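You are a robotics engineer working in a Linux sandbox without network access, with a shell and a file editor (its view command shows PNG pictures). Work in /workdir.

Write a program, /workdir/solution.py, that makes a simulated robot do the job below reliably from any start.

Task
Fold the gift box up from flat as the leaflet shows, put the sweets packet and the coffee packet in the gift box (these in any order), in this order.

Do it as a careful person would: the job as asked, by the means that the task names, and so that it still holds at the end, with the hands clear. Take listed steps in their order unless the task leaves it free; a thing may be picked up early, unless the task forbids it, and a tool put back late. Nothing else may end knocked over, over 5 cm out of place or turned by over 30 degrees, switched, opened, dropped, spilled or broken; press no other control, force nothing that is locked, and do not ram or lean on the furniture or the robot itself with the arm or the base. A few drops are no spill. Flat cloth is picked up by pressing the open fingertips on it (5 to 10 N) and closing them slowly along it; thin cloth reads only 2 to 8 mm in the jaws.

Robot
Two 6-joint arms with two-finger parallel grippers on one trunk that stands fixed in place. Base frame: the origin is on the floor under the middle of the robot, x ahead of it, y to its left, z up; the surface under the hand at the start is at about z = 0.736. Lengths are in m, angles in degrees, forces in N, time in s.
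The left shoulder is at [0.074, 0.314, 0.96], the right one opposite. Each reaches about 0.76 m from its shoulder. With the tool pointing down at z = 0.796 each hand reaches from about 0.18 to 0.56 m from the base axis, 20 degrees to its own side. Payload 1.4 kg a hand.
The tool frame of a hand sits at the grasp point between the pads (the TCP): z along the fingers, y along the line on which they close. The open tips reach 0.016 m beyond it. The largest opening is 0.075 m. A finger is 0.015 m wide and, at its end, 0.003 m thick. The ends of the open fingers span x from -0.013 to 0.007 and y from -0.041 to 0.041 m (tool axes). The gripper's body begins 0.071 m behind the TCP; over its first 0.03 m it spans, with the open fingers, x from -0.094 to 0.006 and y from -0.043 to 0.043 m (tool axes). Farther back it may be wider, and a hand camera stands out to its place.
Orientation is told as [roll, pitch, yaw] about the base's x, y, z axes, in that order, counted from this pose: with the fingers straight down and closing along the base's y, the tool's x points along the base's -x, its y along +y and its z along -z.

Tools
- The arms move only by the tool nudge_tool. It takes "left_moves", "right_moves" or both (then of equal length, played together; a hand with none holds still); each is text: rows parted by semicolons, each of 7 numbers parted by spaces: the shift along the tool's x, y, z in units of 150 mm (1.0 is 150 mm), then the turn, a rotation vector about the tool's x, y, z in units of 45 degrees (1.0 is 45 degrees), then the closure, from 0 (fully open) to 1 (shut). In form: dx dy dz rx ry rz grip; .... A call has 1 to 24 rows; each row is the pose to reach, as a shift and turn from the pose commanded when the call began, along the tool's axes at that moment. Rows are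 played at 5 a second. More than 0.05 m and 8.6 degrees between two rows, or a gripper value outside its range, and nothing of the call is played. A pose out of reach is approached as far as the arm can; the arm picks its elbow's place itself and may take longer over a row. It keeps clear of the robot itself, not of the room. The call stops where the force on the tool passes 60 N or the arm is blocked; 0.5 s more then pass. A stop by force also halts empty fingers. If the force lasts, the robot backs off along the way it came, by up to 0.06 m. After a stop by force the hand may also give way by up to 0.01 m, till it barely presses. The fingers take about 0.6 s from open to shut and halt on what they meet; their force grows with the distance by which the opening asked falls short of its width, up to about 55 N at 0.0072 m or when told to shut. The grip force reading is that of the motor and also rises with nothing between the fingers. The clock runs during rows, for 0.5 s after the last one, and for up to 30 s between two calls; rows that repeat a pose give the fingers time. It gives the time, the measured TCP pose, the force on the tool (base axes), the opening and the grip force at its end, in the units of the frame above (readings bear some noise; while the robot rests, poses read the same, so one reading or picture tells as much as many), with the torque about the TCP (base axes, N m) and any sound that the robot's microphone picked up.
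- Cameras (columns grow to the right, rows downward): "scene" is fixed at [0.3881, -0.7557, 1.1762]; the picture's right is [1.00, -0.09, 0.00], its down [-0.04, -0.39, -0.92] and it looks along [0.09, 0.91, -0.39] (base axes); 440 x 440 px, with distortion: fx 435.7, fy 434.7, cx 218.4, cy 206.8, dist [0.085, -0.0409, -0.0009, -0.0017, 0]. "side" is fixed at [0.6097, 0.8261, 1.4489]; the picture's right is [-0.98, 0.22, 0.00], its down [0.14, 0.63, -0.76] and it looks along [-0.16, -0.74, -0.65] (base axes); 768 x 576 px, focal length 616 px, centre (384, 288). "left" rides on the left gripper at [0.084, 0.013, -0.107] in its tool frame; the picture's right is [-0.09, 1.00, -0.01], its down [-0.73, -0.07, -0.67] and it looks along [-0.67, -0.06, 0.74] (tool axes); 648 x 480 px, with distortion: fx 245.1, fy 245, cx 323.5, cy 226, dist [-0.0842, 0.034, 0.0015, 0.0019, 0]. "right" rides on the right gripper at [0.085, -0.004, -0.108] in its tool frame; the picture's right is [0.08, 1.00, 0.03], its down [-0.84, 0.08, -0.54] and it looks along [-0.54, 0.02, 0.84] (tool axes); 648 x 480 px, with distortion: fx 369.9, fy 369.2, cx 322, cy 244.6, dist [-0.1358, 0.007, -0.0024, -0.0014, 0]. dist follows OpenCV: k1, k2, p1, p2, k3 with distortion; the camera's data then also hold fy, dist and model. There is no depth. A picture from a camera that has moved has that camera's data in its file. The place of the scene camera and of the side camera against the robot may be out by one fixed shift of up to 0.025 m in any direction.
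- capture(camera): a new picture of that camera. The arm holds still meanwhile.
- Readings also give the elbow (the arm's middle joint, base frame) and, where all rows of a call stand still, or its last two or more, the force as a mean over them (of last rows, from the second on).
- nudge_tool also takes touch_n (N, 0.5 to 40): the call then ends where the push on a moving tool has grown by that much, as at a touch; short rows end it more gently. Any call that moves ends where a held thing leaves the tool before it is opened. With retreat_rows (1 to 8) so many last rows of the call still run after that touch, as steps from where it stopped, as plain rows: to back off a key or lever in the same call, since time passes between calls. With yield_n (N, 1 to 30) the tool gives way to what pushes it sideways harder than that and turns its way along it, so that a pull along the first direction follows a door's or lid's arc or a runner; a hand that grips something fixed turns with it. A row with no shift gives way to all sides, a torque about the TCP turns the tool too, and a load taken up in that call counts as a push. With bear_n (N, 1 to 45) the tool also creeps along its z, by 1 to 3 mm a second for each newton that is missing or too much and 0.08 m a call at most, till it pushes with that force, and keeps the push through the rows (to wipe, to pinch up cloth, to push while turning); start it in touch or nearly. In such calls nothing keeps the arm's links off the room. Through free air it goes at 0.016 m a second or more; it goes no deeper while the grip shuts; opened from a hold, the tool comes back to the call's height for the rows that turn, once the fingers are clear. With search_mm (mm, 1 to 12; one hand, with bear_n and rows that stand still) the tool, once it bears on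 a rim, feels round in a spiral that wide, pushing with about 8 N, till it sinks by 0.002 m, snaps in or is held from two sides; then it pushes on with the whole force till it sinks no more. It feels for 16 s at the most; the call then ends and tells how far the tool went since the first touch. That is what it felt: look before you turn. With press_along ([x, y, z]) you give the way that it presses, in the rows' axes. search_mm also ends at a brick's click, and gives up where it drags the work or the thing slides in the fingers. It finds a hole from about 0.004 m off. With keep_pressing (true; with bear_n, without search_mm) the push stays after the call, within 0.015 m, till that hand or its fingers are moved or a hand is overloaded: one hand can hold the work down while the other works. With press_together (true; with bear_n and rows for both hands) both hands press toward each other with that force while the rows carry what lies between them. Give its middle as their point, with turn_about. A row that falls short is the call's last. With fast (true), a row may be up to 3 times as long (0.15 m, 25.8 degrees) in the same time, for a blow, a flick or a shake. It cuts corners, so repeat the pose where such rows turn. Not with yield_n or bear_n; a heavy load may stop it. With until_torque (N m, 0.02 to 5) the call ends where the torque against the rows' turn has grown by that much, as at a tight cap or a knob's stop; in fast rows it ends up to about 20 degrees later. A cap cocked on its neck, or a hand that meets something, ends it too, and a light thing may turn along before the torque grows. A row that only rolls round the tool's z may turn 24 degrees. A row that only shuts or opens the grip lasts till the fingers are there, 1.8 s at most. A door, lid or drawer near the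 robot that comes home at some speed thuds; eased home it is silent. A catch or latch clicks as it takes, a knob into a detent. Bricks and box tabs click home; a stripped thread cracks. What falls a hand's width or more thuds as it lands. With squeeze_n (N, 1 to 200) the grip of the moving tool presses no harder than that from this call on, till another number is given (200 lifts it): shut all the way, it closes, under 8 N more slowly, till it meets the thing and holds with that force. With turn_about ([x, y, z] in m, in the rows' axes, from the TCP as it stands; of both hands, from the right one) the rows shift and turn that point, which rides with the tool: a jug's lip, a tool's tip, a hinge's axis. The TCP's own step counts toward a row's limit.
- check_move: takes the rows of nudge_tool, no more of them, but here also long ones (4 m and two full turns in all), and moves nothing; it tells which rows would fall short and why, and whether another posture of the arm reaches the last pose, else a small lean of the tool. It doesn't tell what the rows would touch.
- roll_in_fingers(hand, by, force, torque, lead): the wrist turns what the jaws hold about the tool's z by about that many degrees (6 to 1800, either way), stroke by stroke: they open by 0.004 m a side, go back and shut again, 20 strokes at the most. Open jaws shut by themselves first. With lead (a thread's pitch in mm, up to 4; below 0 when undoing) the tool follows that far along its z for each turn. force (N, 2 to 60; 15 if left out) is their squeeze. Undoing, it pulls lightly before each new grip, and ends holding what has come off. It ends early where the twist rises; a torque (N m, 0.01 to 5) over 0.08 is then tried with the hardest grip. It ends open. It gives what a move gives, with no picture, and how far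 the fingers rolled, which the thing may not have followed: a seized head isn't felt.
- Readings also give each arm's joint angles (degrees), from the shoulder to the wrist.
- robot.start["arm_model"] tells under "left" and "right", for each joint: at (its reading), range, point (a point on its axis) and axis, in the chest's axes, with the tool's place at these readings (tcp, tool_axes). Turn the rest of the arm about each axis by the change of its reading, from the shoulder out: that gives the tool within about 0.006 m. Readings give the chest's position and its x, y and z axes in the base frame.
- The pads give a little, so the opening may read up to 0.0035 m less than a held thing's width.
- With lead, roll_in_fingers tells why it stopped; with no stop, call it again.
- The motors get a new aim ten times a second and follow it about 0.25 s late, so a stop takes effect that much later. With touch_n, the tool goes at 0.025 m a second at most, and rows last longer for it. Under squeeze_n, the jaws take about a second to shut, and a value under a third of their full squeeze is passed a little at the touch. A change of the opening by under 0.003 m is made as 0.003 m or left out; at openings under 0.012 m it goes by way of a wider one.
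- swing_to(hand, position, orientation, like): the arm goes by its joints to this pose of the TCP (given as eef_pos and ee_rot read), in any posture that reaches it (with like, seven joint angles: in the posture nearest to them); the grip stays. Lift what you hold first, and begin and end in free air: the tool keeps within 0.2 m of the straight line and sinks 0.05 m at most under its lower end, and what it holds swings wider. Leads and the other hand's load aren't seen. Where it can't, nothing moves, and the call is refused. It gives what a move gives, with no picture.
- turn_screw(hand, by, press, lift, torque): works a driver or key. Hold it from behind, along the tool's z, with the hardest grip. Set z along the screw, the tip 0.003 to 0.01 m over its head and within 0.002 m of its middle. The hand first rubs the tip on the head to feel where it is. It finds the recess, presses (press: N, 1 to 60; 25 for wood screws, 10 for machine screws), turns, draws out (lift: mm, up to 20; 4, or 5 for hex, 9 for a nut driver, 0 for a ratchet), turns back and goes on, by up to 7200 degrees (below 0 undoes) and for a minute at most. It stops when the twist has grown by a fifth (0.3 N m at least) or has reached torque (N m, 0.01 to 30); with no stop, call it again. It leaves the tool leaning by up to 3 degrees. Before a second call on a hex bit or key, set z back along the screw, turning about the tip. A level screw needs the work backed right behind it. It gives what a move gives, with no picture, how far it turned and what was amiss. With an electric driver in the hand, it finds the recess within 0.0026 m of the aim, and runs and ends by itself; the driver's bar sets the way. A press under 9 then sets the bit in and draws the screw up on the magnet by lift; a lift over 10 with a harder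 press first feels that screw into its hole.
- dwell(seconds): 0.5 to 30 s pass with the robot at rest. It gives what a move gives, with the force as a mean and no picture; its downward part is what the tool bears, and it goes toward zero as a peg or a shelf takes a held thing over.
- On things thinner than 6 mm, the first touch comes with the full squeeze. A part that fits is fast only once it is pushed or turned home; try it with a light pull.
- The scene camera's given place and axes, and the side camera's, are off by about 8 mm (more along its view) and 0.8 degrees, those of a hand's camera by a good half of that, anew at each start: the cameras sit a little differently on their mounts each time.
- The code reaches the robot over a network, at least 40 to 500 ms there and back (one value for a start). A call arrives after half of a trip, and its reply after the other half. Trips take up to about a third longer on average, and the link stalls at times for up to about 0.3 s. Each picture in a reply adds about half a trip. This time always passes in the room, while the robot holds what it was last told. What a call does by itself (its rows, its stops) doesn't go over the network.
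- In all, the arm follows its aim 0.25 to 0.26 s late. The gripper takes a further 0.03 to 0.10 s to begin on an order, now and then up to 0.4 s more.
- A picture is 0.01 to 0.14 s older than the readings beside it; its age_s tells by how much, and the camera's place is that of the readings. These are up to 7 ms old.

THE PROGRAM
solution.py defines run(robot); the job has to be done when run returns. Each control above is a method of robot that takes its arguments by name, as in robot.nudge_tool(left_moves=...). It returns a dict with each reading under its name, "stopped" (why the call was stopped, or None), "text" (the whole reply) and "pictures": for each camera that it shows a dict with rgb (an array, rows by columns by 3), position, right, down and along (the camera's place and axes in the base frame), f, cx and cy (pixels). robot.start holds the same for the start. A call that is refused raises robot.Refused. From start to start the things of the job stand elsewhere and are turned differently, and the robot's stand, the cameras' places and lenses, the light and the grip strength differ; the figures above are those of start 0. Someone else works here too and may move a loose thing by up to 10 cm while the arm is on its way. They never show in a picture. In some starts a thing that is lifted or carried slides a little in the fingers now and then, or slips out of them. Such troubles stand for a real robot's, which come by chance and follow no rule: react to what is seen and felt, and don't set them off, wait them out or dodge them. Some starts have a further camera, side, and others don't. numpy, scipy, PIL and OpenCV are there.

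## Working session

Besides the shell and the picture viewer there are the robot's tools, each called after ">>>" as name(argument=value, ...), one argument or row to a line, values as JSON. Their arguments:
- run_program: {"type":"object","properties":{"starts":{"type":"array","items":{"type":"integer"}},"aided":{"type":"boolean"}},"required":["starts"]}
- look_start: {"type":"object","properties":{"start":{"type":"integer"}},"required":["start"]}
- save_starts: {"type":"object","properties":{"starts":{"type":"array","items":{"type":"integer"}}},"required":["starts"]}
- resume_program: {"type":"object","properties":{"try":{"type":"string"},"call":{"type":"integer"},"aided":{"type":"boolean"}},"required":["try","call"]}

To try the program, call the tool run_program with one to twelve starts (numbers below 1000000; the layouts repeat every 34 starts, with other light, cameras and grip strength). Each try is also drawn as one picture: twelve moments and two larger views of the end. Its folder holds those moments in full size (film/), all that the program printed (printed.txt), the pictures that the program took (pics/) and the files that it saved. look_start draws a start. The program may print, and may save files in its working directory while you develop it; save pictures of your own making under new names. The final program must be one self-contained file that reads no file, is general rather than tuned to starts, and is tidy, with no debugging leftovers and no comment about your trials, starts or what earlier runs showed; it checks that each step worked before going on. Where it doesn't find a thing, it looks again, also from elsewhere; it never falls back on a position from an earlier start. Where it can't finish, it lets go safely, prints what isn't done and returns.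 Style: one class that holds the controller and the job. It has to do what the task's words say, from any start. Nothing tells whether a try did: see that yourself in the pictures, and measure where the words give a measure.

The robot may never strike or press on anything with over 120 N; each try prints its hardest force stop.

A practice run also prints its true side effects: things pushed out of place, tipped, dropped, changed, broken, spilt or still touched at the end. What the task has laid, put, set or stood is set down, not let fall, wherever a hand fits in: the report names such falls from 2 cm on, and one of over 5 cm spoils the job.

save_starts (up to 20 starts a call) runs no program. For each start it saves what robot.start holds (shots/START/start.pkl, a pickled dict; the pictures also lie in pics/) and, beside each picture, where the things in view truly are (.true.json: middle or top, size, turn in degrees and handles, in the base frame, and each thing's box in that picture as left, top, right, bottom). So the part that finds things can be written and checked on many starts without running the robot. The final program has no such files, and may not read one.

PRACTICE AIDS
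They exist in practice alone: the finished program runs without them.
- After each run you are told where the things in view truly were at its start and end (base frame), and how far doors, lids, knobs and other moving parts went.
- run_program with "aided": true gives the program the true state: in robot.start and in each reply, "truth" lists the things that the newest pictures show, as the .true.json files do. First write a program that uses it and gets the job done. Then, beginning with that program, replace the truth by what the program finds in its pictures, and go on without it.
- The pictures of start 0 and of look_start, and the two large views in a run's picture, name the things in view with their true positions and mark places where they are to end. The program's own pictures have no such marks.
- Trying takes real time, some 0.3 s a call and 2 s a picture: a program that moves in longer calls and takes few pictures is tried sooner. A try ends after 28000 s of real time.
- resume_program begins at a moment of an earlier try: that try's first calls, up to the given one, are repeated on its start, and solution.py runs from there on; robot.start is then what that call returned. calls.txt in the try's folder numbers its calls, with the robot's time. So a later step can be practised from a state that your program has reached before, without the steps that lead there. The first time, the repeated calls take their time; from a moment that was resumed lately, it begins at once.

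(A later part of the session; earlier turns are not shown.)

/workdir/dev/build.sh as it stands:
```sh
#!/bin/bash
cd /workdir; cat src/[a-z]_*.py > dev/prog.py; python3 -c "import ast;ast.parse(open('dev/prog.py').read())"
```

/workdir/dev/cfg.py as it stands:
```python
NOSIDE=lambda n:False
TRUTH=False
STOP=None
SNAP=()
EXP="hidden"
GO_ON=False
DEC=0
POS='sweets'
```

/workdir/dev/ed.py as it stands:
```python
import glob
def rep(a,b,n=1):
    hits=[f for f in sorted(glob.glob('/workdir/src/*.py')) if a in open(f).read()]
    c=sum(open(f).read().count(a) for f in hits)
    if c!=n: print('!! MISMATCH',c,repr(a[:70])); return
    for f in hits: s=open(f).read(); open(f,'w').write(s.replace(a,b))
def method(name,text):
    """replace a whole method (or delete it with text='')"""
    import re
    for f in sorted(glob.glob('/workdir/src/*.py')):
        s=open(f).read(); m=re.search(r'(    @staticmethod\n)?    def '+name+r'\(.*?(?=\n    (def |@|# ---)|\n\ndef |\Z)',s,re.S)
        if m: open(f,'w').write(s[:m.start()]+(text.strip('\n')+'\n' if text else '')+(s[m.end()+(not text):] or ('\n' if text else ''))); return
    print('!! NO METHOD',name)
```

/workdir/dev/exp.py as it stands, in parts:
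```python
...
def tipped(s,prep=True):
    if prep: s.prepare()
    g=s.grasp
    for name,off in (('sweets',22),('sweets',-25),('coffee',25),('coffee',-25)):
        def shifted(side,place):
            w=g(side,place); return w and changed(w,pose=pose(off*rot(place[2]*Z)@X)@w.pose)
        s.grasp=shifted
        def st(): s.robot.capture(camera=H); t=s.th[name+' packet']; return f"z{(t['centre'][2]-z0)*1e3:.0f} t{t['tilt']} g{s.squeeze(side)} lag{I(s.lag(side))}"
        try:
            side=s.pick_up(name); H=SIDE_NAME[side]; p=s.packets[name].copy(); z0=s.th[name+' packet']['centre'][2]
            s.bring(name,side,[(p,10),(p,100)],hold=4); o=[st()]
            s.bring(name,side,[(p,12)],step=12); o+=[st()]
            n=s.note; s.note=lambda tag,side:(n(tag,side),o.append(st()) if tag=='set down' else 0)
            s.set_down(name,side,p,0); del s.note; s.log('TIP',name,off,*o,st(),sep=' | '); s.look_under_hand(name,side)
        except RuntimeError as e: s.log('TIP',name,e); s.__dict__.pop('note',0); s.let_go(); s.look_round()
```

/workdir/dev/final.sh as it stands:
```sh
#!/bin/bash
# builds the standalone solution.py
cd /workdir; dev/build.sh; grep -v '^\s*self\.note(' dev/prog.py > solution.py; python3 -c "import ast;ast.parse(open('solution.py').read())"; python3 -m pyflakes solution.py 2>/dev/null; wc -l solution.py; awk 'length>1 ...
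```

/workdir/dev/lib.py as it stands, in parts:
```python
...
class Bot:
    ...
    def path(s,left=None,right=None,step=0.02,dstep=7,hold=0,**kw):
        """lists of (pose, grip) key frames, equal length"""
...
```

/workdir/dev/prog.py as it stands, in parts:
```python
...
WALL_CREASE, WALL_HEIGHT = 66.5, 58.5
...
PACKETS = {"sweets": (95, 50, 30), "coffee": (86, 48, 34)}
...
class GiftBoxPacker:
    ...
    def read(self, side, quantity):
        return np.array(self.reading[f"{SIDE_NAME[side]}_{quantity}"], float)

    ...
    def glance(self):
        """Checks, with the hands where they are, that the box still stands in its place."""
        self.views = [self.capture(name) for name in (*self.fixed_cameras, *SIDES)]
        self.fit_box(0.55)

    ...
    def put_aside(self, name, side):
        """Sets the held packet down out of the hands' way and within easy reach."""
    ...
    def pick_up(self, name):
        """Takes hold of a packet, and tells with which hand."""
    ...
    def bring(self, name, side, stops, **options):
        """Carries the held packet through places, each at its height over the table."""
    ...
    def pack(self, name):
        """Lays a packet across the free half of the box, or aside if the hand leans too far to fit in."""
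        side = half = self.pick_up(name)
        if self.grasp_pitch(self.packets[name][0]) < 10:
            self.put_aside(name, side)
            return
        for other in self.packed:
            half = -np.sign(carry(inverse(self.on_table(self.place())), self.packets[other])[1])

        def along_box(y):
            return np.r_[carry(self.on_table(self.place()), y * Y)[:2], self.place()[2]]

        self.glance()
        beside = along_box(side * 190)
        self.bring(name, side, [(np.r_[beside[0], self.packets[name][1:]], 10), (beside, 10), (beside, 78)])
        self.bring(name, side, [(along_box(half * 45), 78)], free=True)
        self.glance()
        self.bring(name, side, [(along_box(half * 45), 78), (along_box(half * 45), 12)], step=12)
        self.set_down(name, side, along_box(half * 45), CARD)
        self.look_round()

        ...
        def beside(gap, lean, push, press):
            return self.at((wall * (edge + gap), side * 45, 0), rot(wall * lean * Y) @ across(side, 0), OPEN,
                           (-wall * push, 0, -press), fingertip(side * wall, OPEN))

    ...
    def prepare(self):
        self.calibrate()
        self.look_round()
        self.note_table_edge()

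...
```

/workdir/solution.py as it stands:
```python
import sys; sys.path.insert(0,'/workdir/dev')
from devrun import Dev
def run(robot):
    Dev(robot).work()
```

>>> resume_program(
  try="123_start90",
  call=305,
  aided=true,
)

```text
start 90: the program ran to its end; ended at 744 s after 231 calls; force stops 0; side effects: none; picture: runs/126_start90/film.png
truly, at the start (base frame, m): gift box middle [0.367, -0.139, 0.747], turned -86.0 degrees; sweets packet middle [0.348, 0.305, 0.76], turned -14.0 degrees; gift box inside top [0.371, -0.139, 0.748], turned -86.0 degrees; coffee packet middle [0.245, -0.373, 0.762], turned -18.0 degrees; gift box left front ear middle [0.263, -0.011, 0.747], turned to 0.0 degrees (shut 90.0, open 0.0); gift box left inner wall middle [0.353, 0.062, 0.747], turned to 0.0 degrees (shut 90.0, open 0.0); gift box left wall top middle [0.355, 0.031, 0.747], turned to 0.0 degrees (shut 90.0, open 0.0); gift box left outer wall middle [0.357, -0.002, 0.747], turned to 0.0 degrees (shut 90.0, open 0.0); gift box right front ear middle [0.282, -0.28, 0.747], turned to 0.0 degrees (shut 90.0, open 0.0); gift box left back ear middle [0.452, 0.002, 0.747], turned to 0.0 degrees (shut 90.0, open 0.0); gift box front wall middle [0.271, -0.145, 0.747], turned to 0.0 degrees (shut 90.0, open 0.0); gift box right outer wall middle [0.376, -0.276, 0.747], turned to 0.0 degrees (shut 90.0, open 0.0); gift box right wall top middle [0.378, -0.308, 0.747], turned to 0.0 degrees (shut 90.0, open 0.0); gift box right inner wall middle [0.38, -0.34, 0.747], turned to 0.0 degrees (shut 90.0, open 0.0); gift box right back ear middle [0.47, -0.267, 0.747], turned to 0.0 degrees (shut 90.0, open 0.0); gift box back wall middle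 [0.462, -0.132, 0.747], turned to 0.0 degrees (shut 90.0, open 0.0)
truly, at the end (base frame, m): gift box middle [0.378, -0.135, 0.747], turned -80.0 degrees; sweets packet middle [0.339, 0.31, 0.76], turned -13.0 degrees; gift box inside top [0.382, -0.135, 0.748], turned -80.0 degrees; coffee packet middle [0.391, -0.371, 0.765], turned 0.0 degrees; gift box right inner wall middle [0.414, -0.334, 0.747], turned to 0.0 degrees (shut 90.0, open 0.0); gift box right wall top middle [0.409, -0.302, 0.747], turned to -0.0 degrees (shut 90.0, open 0.0); gift box right outer wall middle [0.403, -0.271, 0.747], turned to 0.0 degrees (shut 90.0, open 0.0); gift box right front ear middle [0.31, -0.285, 0.747], turned to 0.0 degrees (shut 90.0, open 0.0); gift box right back ear middle [0.495, -0.251, 0.747], turned to -0.0 degrees (shut 90.0, open 0.0); gift box left inner wall middle [0.343, 0.063, 0.747], turned to -0.0 degrees (shut 90.0, open 0.0); gift box left wall top middle [0.348, 0.032, 0.747], turned to -0.0 degrees (shut 90.0, open 0.0); gift box front wall middle [0.284, -0.152, 0.747], turned to 0.0 degrees (shut 90.0, open 0.0); gift box back wall middle [0.473, -0.118, 0.747], turned to -0.0 degrees (shut 90.0, open 0.0); gift box left back ear middle [0.447, 0.014, 0.747], turned to 0.0 degrees (shut 90.0, open 0.0); gift box left outer wall middle [0.354, 0.0, 0.747], turned to 0.0 degrees (shut 90.0, open 0.0); leaflet middle [0.698, -0.27, 0.878], turned -97.0 degrees
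truly, parts that move: gift box left front ear turns from 90 (shut) to 0 (open) degrees: 0 at the start, 0 to 0 on the way, 0 at the end; gift box left inner wall turns from 90 (shut) to 0 (open) degrees: 0 at the start, 0 to 0 on the way, -0 at the end; gift box left wall top turns from 90 (shut) to 0 (open) degrees: 0 at the start, 0 to 0 on the way, -0 at the end; gift box left outer wall turns from 90 (shut) to 0 (open) degrees: 0 at the start, 0 to 0 on the way, 0 at the end; gift box right front ear turns from 90 (shut) to 0 (open) degrees: 0 at the start, 0 to 0 on the way, 0 at the end; gift box left back ear turns from 90 (shut) to 0 (open) degrees: 0 at the start, 0 to 0 on the way, 0 at the end; gift box front wall turns from 90 (shut) to 0 (open) degrees: 0 at the start, 0 to 0 on the way, 0 at the end; gift box right outer wall turns from 90 (shut) to 0 (open) degrees: 0 at the start, 0 to 0 on the way, 0 at the end
```

```bash
cd /workdir && grep -v "^ALL\|^STRIDES\|brought\|lowered" runs/126_start90/log.txt | sed 's/m\[0,0,0\] W\[0,0\] //' | cut -c1-190
```

```text
resumed 419.7 419.7
cams ['scene', 'side']
under15 coffee [184,-357,-19] 0.53 err[6,-2,-1]
under16 coffee [180,-356,-19] 0.65 err[2,-1,-1]
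  1[gripped] 520s |r [-176,-218,7] lag[-1,0,2] F[1,-2,3] w48 g3.8
  4[set down] 525s m[11,4,6] W[0,0] |r [38,-236,11] lag[-4,2,-6] F[-1,0,4] w48 g3.4
under17 coffee [393,-372,0] 0.6 err[2,-1,0] tilt5
ASIDE [0.391, -0.371, 0.765]
under18 sweets [347,310,-13] 0.8 err[8,0,0]
  6[gripped] 732s m[11,4,6] W[0,0] |l [26,440,8] lag[-3,2,1] F[-2,0,3] w46 g4.5
  10[set down] 739s m[11,4,6] W[0,0] |l [26,443,9] lag[-2,-2,-4] F[-1,0,8] w46 g3.1
Traceback (most recent call last):
  File "/workdir/dev/devrun.py", line 100, in work
    import exp; getattr(exp,cfg.EXP)(s)
                ~~~~~~~~~~~~~~~~~~~~^^^
  File "/workdir/dev/exp.py", line 110, in hidden
    tipped(s,False)
    ~~~~~~^^^^^^^^^
  File "/workdir/dev/exp.py", line 125, in tipped
    s.set_down(name,side,p,0); del s.note; s.log('TIP',name,off,*o,st(),sep=' | '); s.look_under_hand(name,side)
                                           ~~~~~^^^^^^^^^^^^^^^^^^^^^^^^^^^^^^^^^^
TypeError: Dev.log() got an unexpected keyword argument 'sep'

time 744 real 201 cpu 3
```

```bash
cd /workdir && sed -i "s/s.log('TIP',name,off,\*o,st(),sep=' | ')/s.log('TIP',name,off,' | '.join(o+[st()]))/" dev/exp.py; sed -i 's/^EXP=.*/EXP="tipped"/' dev/cfg.py; python3 - <<'EOF'
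s=open('/workdir/dev/exp.py').read()
s=s.replace("    if prep: s.prepare()\n","    if prep:\n        s.prepare()\n        for name in PACKETS: s.put_aside(name,s.pick_up(name))\n")
open('/workdir/dev/exp.py','w').write(s)
EOF
```

```text
(no output)
```

>>> run_program(
  starts=[142],
  aided=true,
)

```text
start 142: the program ran to its end; ended at 802 s after 608 calls; force stops 0; side effects: none; picture: runs/127_start142/film.png
truly, at the start (base frame, m): gift box middle [0.445, 0.06, 0.733], turned -61.0 degrees; sweets packet middle [0.553, 0.42, 0.747], turned 114.0 degrees; gift box inside top [0.449, 0.062, 0.735], turned -61.0 degrees; coffee packet middle [0.625, -0.343, 0.748], turned -43.0 degrees; gift box left wall top middle [0.362, 0.209, 0.733], turned to 0.0 degrees (shut 90.0, open 0.0); gift box left inner wall middle [0.347, 0.237, 0.733], turned to 0.0 degrees (shut 90.0, open 0.0); gift box left outer wall middle [0.378, 0.181, 0.733], turned to 0.0 degrees (shut 90.0, open 0.0); gift box left front ear middle [0.297, 0.132, 0.733], turned to 0.0 degrees (shut 90.0, open 0.0); gift box left back ear middle [0.462, 0.224, 0.733], turned to 0.0 degrees (shut 90.0, open 0.0); gift box front wall middle [0.362, 0.014, 0.733], turned to 0.0 degrees (shut 90.0, open 0.0); gift box back wall middle [0.529, 0.107, 0.733], turned to 0.0 degrees (shut 90.0, open 0.0); gift box right outer wall middle [0.512, -0.06, 0.733], turned to 0.0 degrees (shut 90.0, open 0.0); gift box right front ear middle [0.429, -0.103, 0.733], turned to 0.0 degrees (shut 90.0, open 0.0); gift box right back ear middle [0.593, -0.011, 0.733], turned to 0.0 degrees (shut 90.0, open 0.0); gift box right wall top middle [0.528, -0.088, 0.733], turned to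 0.0 degrees (shut 90.0, open 0.0); leaflet middle [0.737, 0.145, 0.864], turned -78.0 degrees
truly, at the end (base frame, m): gift box middle [0.445, 0.06, 0.733], turned -61.0 degrees; sweets packet middle [0.448, 0.363, 0.747], turned 179.0 degrees; gift box inside top [0.449, 0.062, 0.735], turned -61.0 degrees; coffee packet middle [0.429, -0.366, 0.748], turned 0.0 degrees; gift box left inner wall middle [0.347, 0.237, 0.733], turned to 0.0 degrees (shut 90.0, open 0.0); gift box left back ear middle [0.462, 0.224, 0.733], turned to 0.0 degrees (shut 90.0, open 0.0); gift box left wall top middle [0.362, 0.209, 0.733], turned to 0.0 degrees (shut 90.0, open 0.0); gift box left outer wall middle [0.378, 0.181, 0.733], turned to 0.0 degrees (shut 90.0, open 0.0); gift box right front ear middle [0.429, -0.103, 0.733], turned to 0.0 degrees (shut 90.0, open 0.0); gift box left front ear middle [0.297, 0.132, 0.733], turned to 0.0 degrees (shut 90.0, open 0.0); gift box right inner wall middle [0.544, -0.116, 0.733], turned to 0.0 degrees (shut 90.0, open 0.0); gift box right wall top middle [0.528, -0.088, 0.733], turned to 0.0 degrees (shut 90.0, open 0.0); gift box back wall middle [0.529, 0.107, 0.733], turned to 0.0 degrees (shut 90.0, open 0.0); gift box right outer wall middle [0.512, -0.06, 0.733], turned to 0.0 degrees (shut 90.0, open 0.0); gift box front wall middle [0.362, 0.014, 0.733], turned to 0.0 degrees (shut 90.0, open 0.0); leaflet middle [0.737, 0.145, 0.864], turned -78.0 degrees
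truly, parts that move: gift box left wall top turns from 90 (shut) to 0 (open) degrees: 0 at the start, 0 to 0 on the way, 0 at the end; gift box left inner wall turns from 90 (shut) to 0 (open) degrees: 0 at the start, 0 to 0 on the way, 0 at the end; gift box left outer wall turns from 90 (shut) to 0 (open) degrees: 0 at the start, 0 to 0 on the way, 0 at the end; gift box left front ear turns from 90 (shut) to 0 (open) degrees: 0 at the start, 0 to 0 on the way, 0 at the end; gift box left back ear turns from 90 (shut) to 0 (open) degrees: 0 at the start, 0 to 0 on the way, 0 at the end; gift box front wall turns from 90 (shut) to 0 (open) degrees: 0 at the start, 0 to 0 on the way, 0 at the end; gift box back wall turns from 90 (shut) to 0 (open) degrees: 0 at the start, 0 to 0 on the way, 0 at the end; gift box right outer wall turns from 90 (shut) to 0 (open) degrees: 0 at the start, 0 to 0 on the way, 0 at the end
```

```bash
cd /workdir && grep "TIP\|GAVE\|gripped\|!!\|Error" runs/127_start142/log.txt | sed 's/m\[0,0,0\] W\[0,0\] //' | cut -c1-190
```

```text
  1[gripped] 90s |l [272,263,6] lag[0,-2,3] F[-3,-1,2] w50 g8.7
  6[gripped] 237s |r [-32,-444,4] lag[-5,-3,5] F[0,0,0] w44 g5.4
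  11[gripped] 365s |l [170,253,9] lag[-4,-1,0] F[-1,0,4] w50 g5.1
TIP sweets 22 z61 t78 g4.4 lag[3,-1,6] | z14 t17 g6.6 lag[-24,0,-10] | z0 t0 g4.7 lag[-4,0,-4] | z0 t0 g0.1 lag[1,2,1]
  17[gripped] 465s |l [137,275,9] lag[-1,-2,0] F[1,0,2] w50 g7.7
TIP sweets -25 z94 t2 g7.4 lag[5,1,3] | z7 t2 g6.8 lag[10,2,4] | z0 t0 g7.5 lag[5,1,-4] | z0 t0 g0.1 lag[-2,0,-2]
  23[gripped] 577s |r [-197,-380,7] lag[-2,-1,2] F[0,0,3] w43 g4.3
TIP coffee 25 z98 t1 g4.8 lag[0,0,3] | z13 t0 g4.0 lag[1,1,1] | z0 t0 g4.6 lag[0,-1,-2] | z0 t0 g0.0 lag[0,1,1]
  29[gripped] 791s |r [-241,-355,9] lag[-2,-1,0] F[0,0,3] w44 g4.0
TIP coffee -25 z96 t2 g3.3 lag[2,1,1] | z8 t2 g3.4 lag[3,-1,3] | z0 t0 g4.5 lag[1,0,-2] | z0 t0 g0.0 lag[-3,1,-1]
```

```bash
cd /workdir && cat > tmp/e.py <<'EOF'
import sys; sys.path.insert(0,'/workdir/dev')
from ed import *
rep('''        beside = along_box(side * 190)
        self.bring(name, side, [(np.r_[beside[0], self.packets[name][1:]], 10), (beside, 10), (beside, 78)])
        self.bring(name, side, [(along_box(half * 45), 78)], free=True)
        self.glance()
        self.bring(name, side, [(along_box(half * 45), 78), (along_box(half * 45), 12)], step=12)
''','''        beside, clear = along_box(side * 190), WALL_HEIGHT + 32
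        self.bring(name, side, [(np.r_[beside[0], self.packets[name][1:]], 10), (beside, 10), (beside, clear)])
        self.bring(name, side, [(along_box(half * 45), clear)], free=True)
        self.glance()
        self.bring(name, side, [(along_box(half * 45), clear), (along_box(half * 45), 12)], step=12)
''')
EOF
python3 tmp/e.py; sed -i 's/^EXP=.*/EXP=None/' dev/cfg.py; dev/final.sh; cp solution.py tmp/fallback_128.py
```

```text
1580 solution.py
```

>>> run_program(
  starts=[153,154,155,156,159,163,164,166,168,169,158,167],
)

```text
start 153: the program ran to its end; ended at 987 s after 608 calls; force stops 0; side effects: none; picture: runs/128_start153/film.png
truly, at the start (base frame, m): gift box middle [0.496, 0.061, 0.732], turned 125.0 degrees; sweets packet middle [0.575, 0.279, 0.746], turned -89.0 degrees; gift box inside top [0.492, 0.059, 0.733], turned 125.0 degrees; coffee packet middle [0.529, -0.42, 0.747], turned 41.0 degrees; gift box right inner wall middle [0.379, 0.226, 0.732], turned to 0.0 degrees (shut 90.0, open 0.0); gift box right wall top middle [0.398, 0.2, 0.732], turned to 0.0 degrees (shut 90.0, open 0.0); gift box right front ear middle [0.495, 0.225, 0.732], turned to 0.0 degrees (shut 90.0, open 0.0); gift box right outer wall middle [0.416, 0.173, 0.732], turned to 0.0 degrees (shut 90.0, open 0.0)
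truly, at the end (base frame, m): gift box middle [0.394, -0.001, 0.732], turned 87.0 degrees; sweets packet middle [0.388, 0.044, 0.749], turned -2.0 degrees; coffee packet middle [0.389, -0.046, 0.75], turned -3.0 degrees; gift box left wall top middle [0.389, -0.106, 0.79], turned to 89.1 degrees (shut 90.0, open 0.0); gift box right wall top middle [0.399, 0.104, 0.79], turned to 90.6 degrees (shut 90.0, open 0.0); gift box left outer wall middle [0.388, -0.11, 0.761], turned to 89.5 degrees (shut 90.0, open 0.0); gift box right outer wall middle [0.399, 0.107, 0.761], turned to 89.5 degrees (shut 90.0, open 0.0); gift box left inner wall middle [0.389, -0.102, 0.762], turned to 90.2 degrees (shut 90.0, open 0.0); gift box left front ear middle [0.426, -0.108, 0.76], turned to 89.6 degrees (shut 90.0, open 0.0); gift box right inner wall middle [0.398, 0.1, 0.761], turned to 88.7 degrees (shut 90.0, open 0.0); gift box left back ear middle [0.352, -0.104, 0.76], turned to 89.6 degrees (shut 90.0, open 0.0); gift box right front ear middle [0.436, 0.102, 0.76], turned to 89.6 degrees (shut 90.0, open 0.0); gift box front wall middle [0.46, -0.004, 0.761], turned to 89.2 degrees (shut 90.0, open 0.0); gift box back wall middle [0.327, 0.002, 0.761], turned to 89.5 degrees (shut 90.0, open 0.0)
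truly, parts that move: gift box right inner wall turns from 90 (shut) to 0 (open) degrees: 0 at the start, 0 to 107.4 on the way, 88.7 at the end; gift box right wall top turns from 90 (shut) to 0 (open) degrees: 0 at the start, 0 to 99.1 on the way, 90.6 at the end; gift box right front ear turns from 90 (shut) to 0 (open) degrees: 0 at the start, 0 to 155.8 on the way, 89.6 at the end; gift box right outer wall turns from 90 (shut) to 0 (open) degrees: 0 at the start, 0 to 90.4 on the way, 89.5 at the end; gift box back wall turns from 90 (shut) to 0 (open) degrees: 0 at the start, 0 to 145.7 on the way, 89.5 at the end; gift box left back ear turns from 90 (shut) to 0 (open) degrees: 0 at the start, -19.4 to 148.8 on the way, 89.6 at the end; gift box right back ear turns from 90 (shut) to 0 (open) degrees: 0 at the start, -19.4 to 147.2 on the way, 89.6 at the end; gift box left outer wall turns from 90 (shut) to 0 (open) degrees: 0 at the start, 0 to 90.4 on the way, 89.5 at the end
Setback with putting the sweets aside: a finger came down on the sweets packet
Setback with raising the long walls: the wall has slipped out of the jaws
The box is folded and both packets are in it.

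start 154: the program ran to its end; ended at 48 s after 54 calls; force stops 0; side effects: none; picture: runs/128_start154/film.png
truly, at the start (base frame, m): gift box middle [0.383, -0.232, 0.746], turned -107.0 degrees; sweets packet middle [0.373, 0.129, 0.759], turned 161.0 degrees; gift box inside top [0.387, -0.234, 0.747], turned -107.0 degrees; coffee packet middle [0.458, -0.465, 0.761], turned -147.0 degrees; gift box left front ear middle [0.333, -0.076, 0.746], turned to 0.0 degrees (shut 90.0, open 0.0); gift box left inner wall middle [0.442, -0.039, 0.746], turned to 0.0 degrees (shut 90.0, open 0.0); gift box left wall top middle [0.433, -0.07, 0.746], turned to 0.0 degrees (shut 90.0, open 0.0); gift box left outer wall middle [0.424, -0.101, 0.746], turned to 0.0 degrees (shut 90.0, open 0.0); gift box front wall middle [0.292, -0.204, 0.746], turned to 0.0 degrees (shut 90.0, open 0.0); gift box right inner wall middle [0.325, -0.425, 0.746], turned to 0.0 degrees (shut 90.0, open 0.0); gift box left back ear middle [0.513, -0.131, 0.746], turned to 0.0 degrees (shut 90.0, open 0.0); gift box right front ear middle [0.254, -0.334, 0.746], turned to 0.0 degrees (shut 90.0, open 0.0); gift box right wall top middle [0.334, -0.395, 0.746], turned to 0.0 degrees (shut 90.0, open 0.0); gift box right outer wall middle [0.343, -0.364, 0.746], turned to 0.0 degrees (shut 90.0, open 0.0); gift box back wall middle [0.475, -0.26, 0.746], turned to 0.0 degrees (shut 90.0, open 0.0); gift box right back ear middle [0.434, -0.389, 0.746], turned to 0.0 degrees (shut 90.0, open 0.0)
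truly, at the end (base frame, m): gift box middle [0.383, -0.232, 0.746], turned -107.0 degrees; sweets packet middle [0.373, 0.129, 0.759], turned 161.0 degrees; gift box inside top [0.387, -0.234, 0.747], turned -107.0 degrees; coffee packet middle [0.458, -0.465, 0.761], turned -147.0 degrees; gift box front wall middle [0.292, -0.204, 0.746], turned to 0.0 degrees (shut 90.0, open 0.0); gift box left front ear middle [0.333, -0.076, 0.746], turned to 0.0 degrees (shut 90.0, open 0.0); gift box left outer wall middle [0.424, -0.101, 0.746], turned to 0.0 degrees (shut 90.0, open 0.0); gift box right front ear middle [0.254, -0.334, 0.746], turned to 0.0 degrees (shut 90.0, open 0.0); gift box back wall middle [0.475, -0.26, 0.746], turned to 0.0 degrees (shut 90.0, open 0.0); gift box right outer wall middle [0.343, -0.364, 0.746], turned to 0.0 degrees (shut 90.0, open 0.0); gift box left wall top middle [0.433, -0.07, 0.746], turned to 0.0 degrees (shut 90.0, open 0.0); gift box right wall top middle [0.334, -0.395, 0.746], turned to 0.0 degrees (shut 90.0, open 0.0); gift box left back ear middle [0.513, -0.131, 0.746], turned to 0.0 degrees (shut 90.0, open 0.0); gift box left inner wall middle [0.442, -0.039, 0.746], turned to 0.0 degrees (shut 90.0, open 0.0); gift box right back ear middle [0.434, -0.389, 0.746], turned to 0.0 degrees (shut 90.0, open 0.0); gift box right inner wall middle [0.325, -0.425, 0.746], turned to 0.0 degrees (shut 90.0, open 0.0)
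truly, parts that move: gift box left front ear turns from 90 (shut) to 0 (open) degrees: 0 at the start, 0 to 0 on the way, 0 at the end; gift box left inner wall turns from 90 (shut) to 0 (open) degrees: 0 at the start, 0 to 0 on the way, 0 at the end; gift box left wall top turns from 90 (shut) to 0 (open) degrees: 0 at the start, 0 to 0 on the way, 0 at the end; gift box left outer wall turns from 90 (shut) to 0 (open) degrees: 0 at the start, 0 to 0 on the way, 0 at the end; gift box front wall turns from 90 (shut) to 0 (open) degrees: 0 at the start, 0 to 0 on the way, 0 at the end; gift box right inner wall turns from 90 (shut) to 0 (open) degrees: 0 at the start, 0 to 0 on the way, 0 at the end; gift box left back ear turns from 90 (shut) to 0 (open) degrees: 0 at the start, 0 to 0 on the way, 0 at the end; gift box right front ear turns from 90 (shut) to 0 (open) degrees: 0 at the start, 0 to 0 on the way, 0 at the end
Stopped: the sweets packet is not to be seen. Not done: prepare, make room, raise walls, fold ears, fold ends, pack packets

start 155: the program ran to its end; ended at 1295 s after 800 calls; force stops 0; side effects: none; picture: runs/128_start155/film.png
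truly, at the start (base frame, m): gift box middle [0.496, -0.136, 0.738], turned 57.0 degrees; sweets packet middle [0.616, 0.179, 0.751], turned -137.0 degrees; gift box inside top [0.493, -0.133, 0.74], turned 57.0 degrees; coffee packet middle [0.678, -0.342, 0.753], turned 69.0 degrees; gift box left inner wall middle [0.385, -0.304, 0.738], turned to 0.0 degrees (shut 90.0, open 0.0); gift box left wall top middle [0.403, -0.278, 0.738], turned to 0.0 degrees (shut 90.0, open 0.0); gift box left outer wall middle [0.421, -0.25, 0.738], turned to 0.0 degrees (shut 90.0, open 0.0); gift box left back ear middle [0.344, -0.196, 0.738], turned to 0.0 degrees (shut 90.0, open 0.0); gift box left front ear middle [0.501, -0.3, 0.738], turned to 0.0 degrees (shut 90.0, open 0.0)
truly, at the end (base frame, m): gift box middle [0.406, 0.004, 0.738], turned 86.0 degrees; sweets packet middle [0.396, 0.052, 0.754], turned 177.0 degrees; gift box inside top [0.402, 0.005, 0.739], turned 86.0 degrees; coffee packet middle [0.401, -0.039, 0.755], turned -4.0 degrees; gift box left wall top middle [0.399, -0.101, 0.796], turned to 93.0 degrees (shut 90.0, open 0.0); gift box right wall top middle [0.413, 0.109, 0.796], turned to 87.3 degrees (shut 90.0, open 0.0); gift box left outer wall middle [0.399, -0.104, 0.767], turned to 89.5 degrees (shut 90.0, open 0.0); gift box left front ear middle [0.436, -0.103, 0.766], turned to 89.6 degrees (shut 90.0, open 0.0); gift box left inner wall middle [0.399, -0.097, 0.767], turned to 86.3 degrees (shut 90.0, open 0.0); gift box right outer wall middle [0.413, 0.113, 0.767], turned to 89.5 degrees (shut 90.0, open 0.0); gift box left back ear middle [0.362, -0.098, 0.766], turned to 89.6 degrees (shut 90.0, open 0.0); gift box right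 inner wall middle [0.413, 0.105, 0.768], turned to 92.0 degrees (shut 90.0, open 0.0); gift box right front ear middle [0.45, 0.107, 0.766], turned to 89.6 degrees (shut 90.0, open 0.0); gift box front wall middle [0.473, 0.0, 0.767], turned to 89.3 degrees (shut 90.0, open 0.0); gift box back wall middle [0.339, 0.009, 0.767], turned to 89.5 degrees (shut 90.0, open 0.0)
truly, parts that move: gift box left inner wall turns from 90 (shut) to 0 (open) degrees: 0 at the start, 0 to 106.1 on the way, 86.3 at the end; gift box left wall top turns from 90 (shut) to 0 (open) degrees: 0 at the start, 0 to 98.4 on the way, 93 at the end; gift box left outer wall turns from 90 (shut) to 0 (open) degrees: 0 at the start, 0 to 90.5 on the way, 89.5 at the end; gift box left back ear turns from 90 (shut) to 0 (open) degrees: 0 at the start, -11.6 to 149 on the way, 89.6 at the end; gift box left front ear turns from 90 (shut) to 0 (open) degrees: 0 at the start, 0 to 158.8 on the way, 89.6 at the end; gift box right back ear turns from 90 (shut) to 0 (open) degrees: 0 at the start, -11.6 to 150.9 on the way, 89.6 at the end; gift box back wall turns from 90 (shut) to 0 (open) degrees: 0 at the start, 0 to 142.6 on the way, 89.5 at the end; gift box right outer wall turns from 90 (shut) to 0 (open) degrees: 0 at the start, 0 to 90.4 on the way, 89.5 at the end
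Setback with putting the sweets aside: a finger came down on the sweets packet
Setback with packing the packets: the sweets packet has slipped out
Setback with packing the packets: the sweets packet has slipped out
The box is folded and both packets are in it.

start 156: the program ran to its end; ended at 1057 s after 735 calls; force stops 0; side effects: none; picture: runs/128_start156/film.png
truly, at the start (base frame, m): gift box middle [0.456, -0.147, 0.736], turned -112.0 degrees; sweets packet middle [0.537, 0.13, 0.749], turned -17.0 degrees; gift box inside top [0.459, -0.148, 0.738], turned -112.0 degrees; coffee packet middle [0.274, -0.425, 0.752], turned -147.0 degrees; gift box right inner wall middle [0.38, -0.334, 0.736], turned to 0.0 degrees (shut 90.0, open 0.0); gift box right front ear middle [0.318, -0.236, 0.736], turned to 0.0 degrees (shut 90.0, open 0.0); gift box right wall top middle [0.392, -0.304, 0.736], turned to 0.0 degrees (shut 90.0, open 0.0); gift box right outer wall middle [0.404, -0.274, 0.736], turned to 0.0 degrees (shut 90.0, open 0.0); gift box right back ear middle [0.493, -0.307, 0.736], turned to 0.0 degrees (shut 90.0, open 0.0); gift box front wall middle [0.367, -0.111, 0.736], turned to 0.0 degrees (shut 90.0, open 0.0); gift box back wall middle [0.544, -0.182, 0.736], turned to 0.0 degrees (shut 90.0, open 0.0); gift box left front ear middle [0.419, 0.014, 0.736], turned to 0.0 degrees (shut 90.0, open 0.0); gift box left outer wall middle [0.507, -0.019, 0.736], turned to 0.0 degrees (shut 90.0, open 0.0); gift box left back ear middle [0.593, -0.057, 0.736], turned to 0.0 degrees (shut 90.0, open 0.0); gift box left wall top middle [0.519, 0.011, 0.736], turned to 0.0 degrees (shut 90.0, open 0.0)
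truly, at the end (base frame, m): gift box middle [0.378, -0.001, 0.736], turned -91.0 degrees; sweets packet middle [0.377, 0.044, 0.752], turned 0.0 degrees; gift box inside top [0.382, -0.001, 0.738], turned -91.0 degrees; coffee packet middle [0.371, -0.044, 0.755], turned 179.0 degrees; gift box right wall top middle [0.377, -0.106, 0.794], turned to 89.7 degrees (shut 90.0, open 0.0); gift box left wall top middle [0.379, 0.105, 0.794], turned to 93.2 degrees (shut 90.0, open 0.0); gift box right outer wall middle [0.377, -0.109, 0.765], turned to 89.5 degrees (shut 90.0, open 0.0); gift box left outer wall middle [0.379, 0.108, 0.765], turned to 89.5 degrees (shut 90.0, open 0.0); gift box right inner wall middle [0.377, -0.102, 0.766], turned to 89.6 degrees (shut 90.0, open 0.0); gift box left inner wall middle [0.379, 0.101, 0.765], turned to 86.1 degrees (shut 90.0, open 0.0); gift box right back ear middle [0.414, -0.106, 0.764], turned to 89.6 degrees (shut 90.0, open 0.0); gift box left front ear middle [0.342, 0.105, 0.764], turned to 89.6 degrees (shut 90.0, open 0.0); gift box right front ear middle [0.34, -0.105, 0.764], turned to 89.6 degrees (shut 90.0, open 0.0); gift box left back ear middle [0.416, 0.104, 0.764], turned to 89.6 degrees (shut 90.0, open 0.0); gift box back wall middle [0.445, -0.001, 0.765], turned to 89.2 degrees (shut 90.0, open 0.0); gift box front wall middle [0.311, 0.0, 0.765], turned to 89.5 degrees (shut 90.0, open 0.0)
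truly, parts that move: gift box right inner wall turns from 90 (shut) to 0 (open) degrees: 0 at the start, 0 to 105.8 on the way, 89.6 at the end; gift box right front ear turns from 90 (shut) to 0 (open) degrees: 0 at the start, -20.4 to 148.5 on the way, 89.6 at the end; gift box right wall top turns from 90 (shut) to 0 (open) degrees: 0 at the start, 0 to 98.5 on the way, 89.7 at the end; gift box right outer wall turns from 90 (shut) to 0 (open) degrees: 0 at the start, 0 to 90.3 on the way, 89.5 at the end; gift box right back ear turns from 90 (shut) to 0 (open) degrees: 0 at the start, 0 to 155.5 on the way, 89.6 at the end; gift box front wall turns from 90 (shut) to 0 (open) degrees: 0 at the start, 0 to 146.3 on the way, 89.5 at the end; gift box back wall turns from 90 (shut) to 0 (open) degrees: 0 at the start, 0 to 112.8 on the way, 89.2 at the end; gift box left front ear turns from 90 (shut) to 0 (open) degrees: 0 at the start, -20.4 to 149.3 on the way, 89.6 at the end
The box is folded and both packets are in it.

start 159: the program ran to its end; ended at 1597 s after 931 calls; force stops 0; side effects: none; picture: runs/128_start159/film.png
truly, at the start (base frame, m): gift box middle [0.428, 0.075, 0.749], turned 47.0 degrees; sweets packet middle [0.345, 0.299, 0.764], turned 145.0 degrees; gift box inside top [0.425, 0.078, 0.751], turned 47.0 degrees; coffee packet middle [0.441, -0.369, 0.764], turned -11.0 degrees; gift box left inner wall middle [0.29, -0.072, 0.749], turned to 0.0 degrees (shut 90.0, open 0.0); gift box left wall top middle [0.311, -0.048, 0.749], turned to 0.0 degrees (shut 90.0, open 0.0); gift box left outer wall middle [0.334, -0.025, 0.749], turned to 0.0 degrees (shut 90.0, open 0.0); gift box left front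 ear middle [0.404, -0.087, 0.749], turned to 0.0 degrees (shut 90.0, open 0.0); gift box left back ear middle [0.267, 0.042, 0.749], turned to 0.0 degrees (shut 90.0, open 0.0); gift box front wall middle [0.497, 0.01, 0.749], turned to 0.0 degrees (shut 90.0, open 0.0); gift box back wall middle [0.358, 0.141, 0.749], turned to 0.0 degrees (shut 90.0, open 0.0); gift box right back ear middle [0.451, 0.238, 0.749], turned to 0.0 degrees (shut 90.0, open 0.0); gift box right front ear middle [0.589, 0.109, 0.749], turned to 0.0 degrees (shut 90.0, open 0.0); gift box right outer wall middle [0.522, 0.176, 0.749], turned to 0.0 degrees (shut 90.0, open 0.0)
truly, at the end (base frame, m): gift box middle [0.394, -0.031, 0.749], turned 91.0 degrees; sweets packet middle [0.388, 0.365, 0.764], turned -180.0 degrees; gift box inside top [0.39, -0.031, 0.751], turned 91.0 degrees; coffee packet middle [0.441, -0.369, 0.764], turned -11.0 degrees; gift box right inner wall middle [0.392, 0.095, 0.817], turned to 79.9 degrees (shut 90.0, open 0.0); gift box right wall top middle [0.392, 0.116, 0.797], turned to 12.4 degrees (shut 90.0, open 0.0); gift box left wall top middle [0.396, -0.136, 0.808], turned to 84.6 degrees (shut 90.0, open 0.0); gift box right outer wall middle [0.392, 0.096, 0.772], turned to 50.8 degrees (shut 90.0, open 0.0); gift box left outer wall middle [0.396, -0.139, 0.778], turned to 89.5 degrees (shut 90.0, open 0.0); gift box left inner wall middle [0.396, -0.132, 0.779], turned to 94.7 degrees (shut 90.0, open 0.0); gift box right front ear middle [0.43, 0.074, 0.778], turned to 92.3 degrees (shut 90.0, open 0.0); gift box left front ear middle [0.434, -0.135, 0.778], turned to 89.6 degrees (shut 90.0, open 0.0); gift box right back ear middle [0.356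, 0.075, 0.777], turned to 87.9 degrees (shut 90.0, open 0.0); gift box front wall middle [0.461, -0.029, 0.778], turned to 88.9 degrees (shut 90.0, open 0.0); gift box back wall middle [0.328, -0.032, 0.778], turned to 90.8 degrees (shut 90.0, open 0.0); leaflet middle [0.781, -0.07, 0.88], turned -82.0 degrees
truly, parts that move: gift box left inner wall turns from 90 (shut) to 0 (open) degrees: 0 at the start, 0 to 110.4 on the way, 94.7 at the end; gift box left wall top turns from 90 (shut) to 0 (open) degrees: 0 at the start, 0 to 98.9 on the way, 84.6 at the end; gift box left outer wall turns from 90 (shut) to 0 (open) degrees: 0 at the start, 0 to 90.4 on the way, 89.5 at the end; gift box left front ear turns from 90 (shut) to 0 (open) degrees: 0 at the start, 0 to 156.7 on the way, 89.6 at the end; gift box left back ear turns from 90 (shut) to 0 (open) degrees: 0 at the start, -37.9 to 149.5 on the way, 89.6 at the end; gift box front wall turns from 90 (shut) to 0 (open) degrees: 0 at the start, 0 to 113.1 on the way, 88.9 at the end; gift box back wall turns from 90 (shut) to 0 (open) degrees: 0 at the start, 0 to 151 on the way, 90.8 at the end; gift box right back ear turns from 90 (shut) to 0 (open) degrees: 0 at the start, -37.9 to 147.7 on the way, 87.9 at the end
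Setback with locking the left end: rolling the left end over did not succeed
Setback with locking the left end: rolling the left end over did not succeed
Setback with locking the left end: rolling the left end over did not succeed
Stopped: locking the left end did not succeed. Not done: fold ends, pack packets

start 163: the program ran to its end; ended at 1013 s after 603 calls; force stops 0; side effects: coffee packet was let fall 4 cm into its place; picture: runs/128_start163/film.png
truly, at the start (base frame, m): gift box middle [0.452, -0.063, 0.733], turned -60.0 degrees; sweets packet middle [0.336, 0.217, 0.747], turned -155.0 degrees; gift box inside top [0.456, -0.061, 0.734], turned -60.0 degrees; coffee packet middle [0.491, -0.456, 0.749], turned 62.0 degrees; gift box left wall top middle [0.367, 0.084, 0.733], turned to 0.0 degrees (shut 90.0, open 0.0); gift box left inner wall middle [0.351, 0.111, 0.733], turned to 0.0 degrees (shut 90.0, open 0.0); gift box left outer wall middle [0.383, 0.056, 0.733], turned to 0.0 degrees (shut 90.0, open 0.0); gift box left front ear middle [0.303, 0.006, 0.733], turned to 0.0 degrees (shut 90.0, open 0.0); gift box right front ear middle [0.438, -0.227, 0.733], turned to 0.0 degrees (shut 90.0, open 0.0); gift box front wall middle [0.369, -0.111, 0.733], turned to 0.0 degrees (shut 90.0, open 0.0); gift box left back ear middle [0.466, 0.1, 0.733], turned to 0.0 degrees (shut 90.0, open 0.0); gift box right outer wall middle [0.521, -0.182, 0.733], turned to 0.0 degrees (shut 90.0, open 0.0); gift box right wall top middle [0.537, -0.21, 0.733], turned to 0.0 degrees (shut 90.0, open 0.0); gift box right inner wall middle [0.553, -0.238, 0.733], turned to 0.0 degrees (shut 90.0, open 0.0); gift box back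 wall middle [0.535, -0.015, 0.733], turned to 0.0 degrees (shut 90.0, open 0.0); gift box right back ear middle [0.601, -0.133, 0.733], turned to 0.0 degrees (shut 90.0, open 0.0)
truly, at the end (base frame, m): gift box middle [0.377, 0.076, 0.733], turned -93.0 degrees; sweets packet middle [0.376, 0.124, 0.75], turned 180.0 degrees; gift box inside top [0.381, 0.075, 0.734], turned -93.0 degrees; coffee packet middle [0.397, -0.077, 0.749], turned -11.0 degrees; gift box right wall top middle [0.372, -0.03, 0.791], turned to 88.8 degrees (shut 90.0, open 0.0); gift box left wall top middle [0.381, 0.181, 0.791], turned to 89.3 degrees (shut 90.0, open 0.0); gift box right outer wall middle [0.372, -0.033, 0.762], turned to 89.5 degrees (shut 90.0, open 0.0); gift box right inner wall middle [0.372, -0.026, 0.762], turned to 90.4 degrees (shut 90.0, open 0.0); gift box left outer wall middle [0.381, 0.184, 0.762], turned to 89.5 degrees (shut 90.0, open 0.0); gift box right back ear middle [0.409, -0.031, 0.761], turned to 89.6 degrees (shut 90.0, open 0.0); gift box left inner wall middle [0.381, 0.177, 0.762], turned to 89.9 degrees (shut 90.0, open 0.0); gift box right front ear middle [0.335, -0.028, 0.761], turned to 89.6 degrees (shut 90.0, open 0.0); gift box left front ear middle [0.344, 0.182, 0.761], turned to 89.6 degrees (shut 90.0, open 0.0); gift box left back ear middle [0.418, 0.179, 0.761], turned to 89.6 degrees (shut 90.0, open 0.0); gift box back wall middle [0.443, 0.073, 0.762], turned to 89.4 degrees (shut 90.0, open 0.0); gift box front wall middle [0.31, 0.078, 0.762], turned to 89.5 degrees (shut 90.0, open 0.0)
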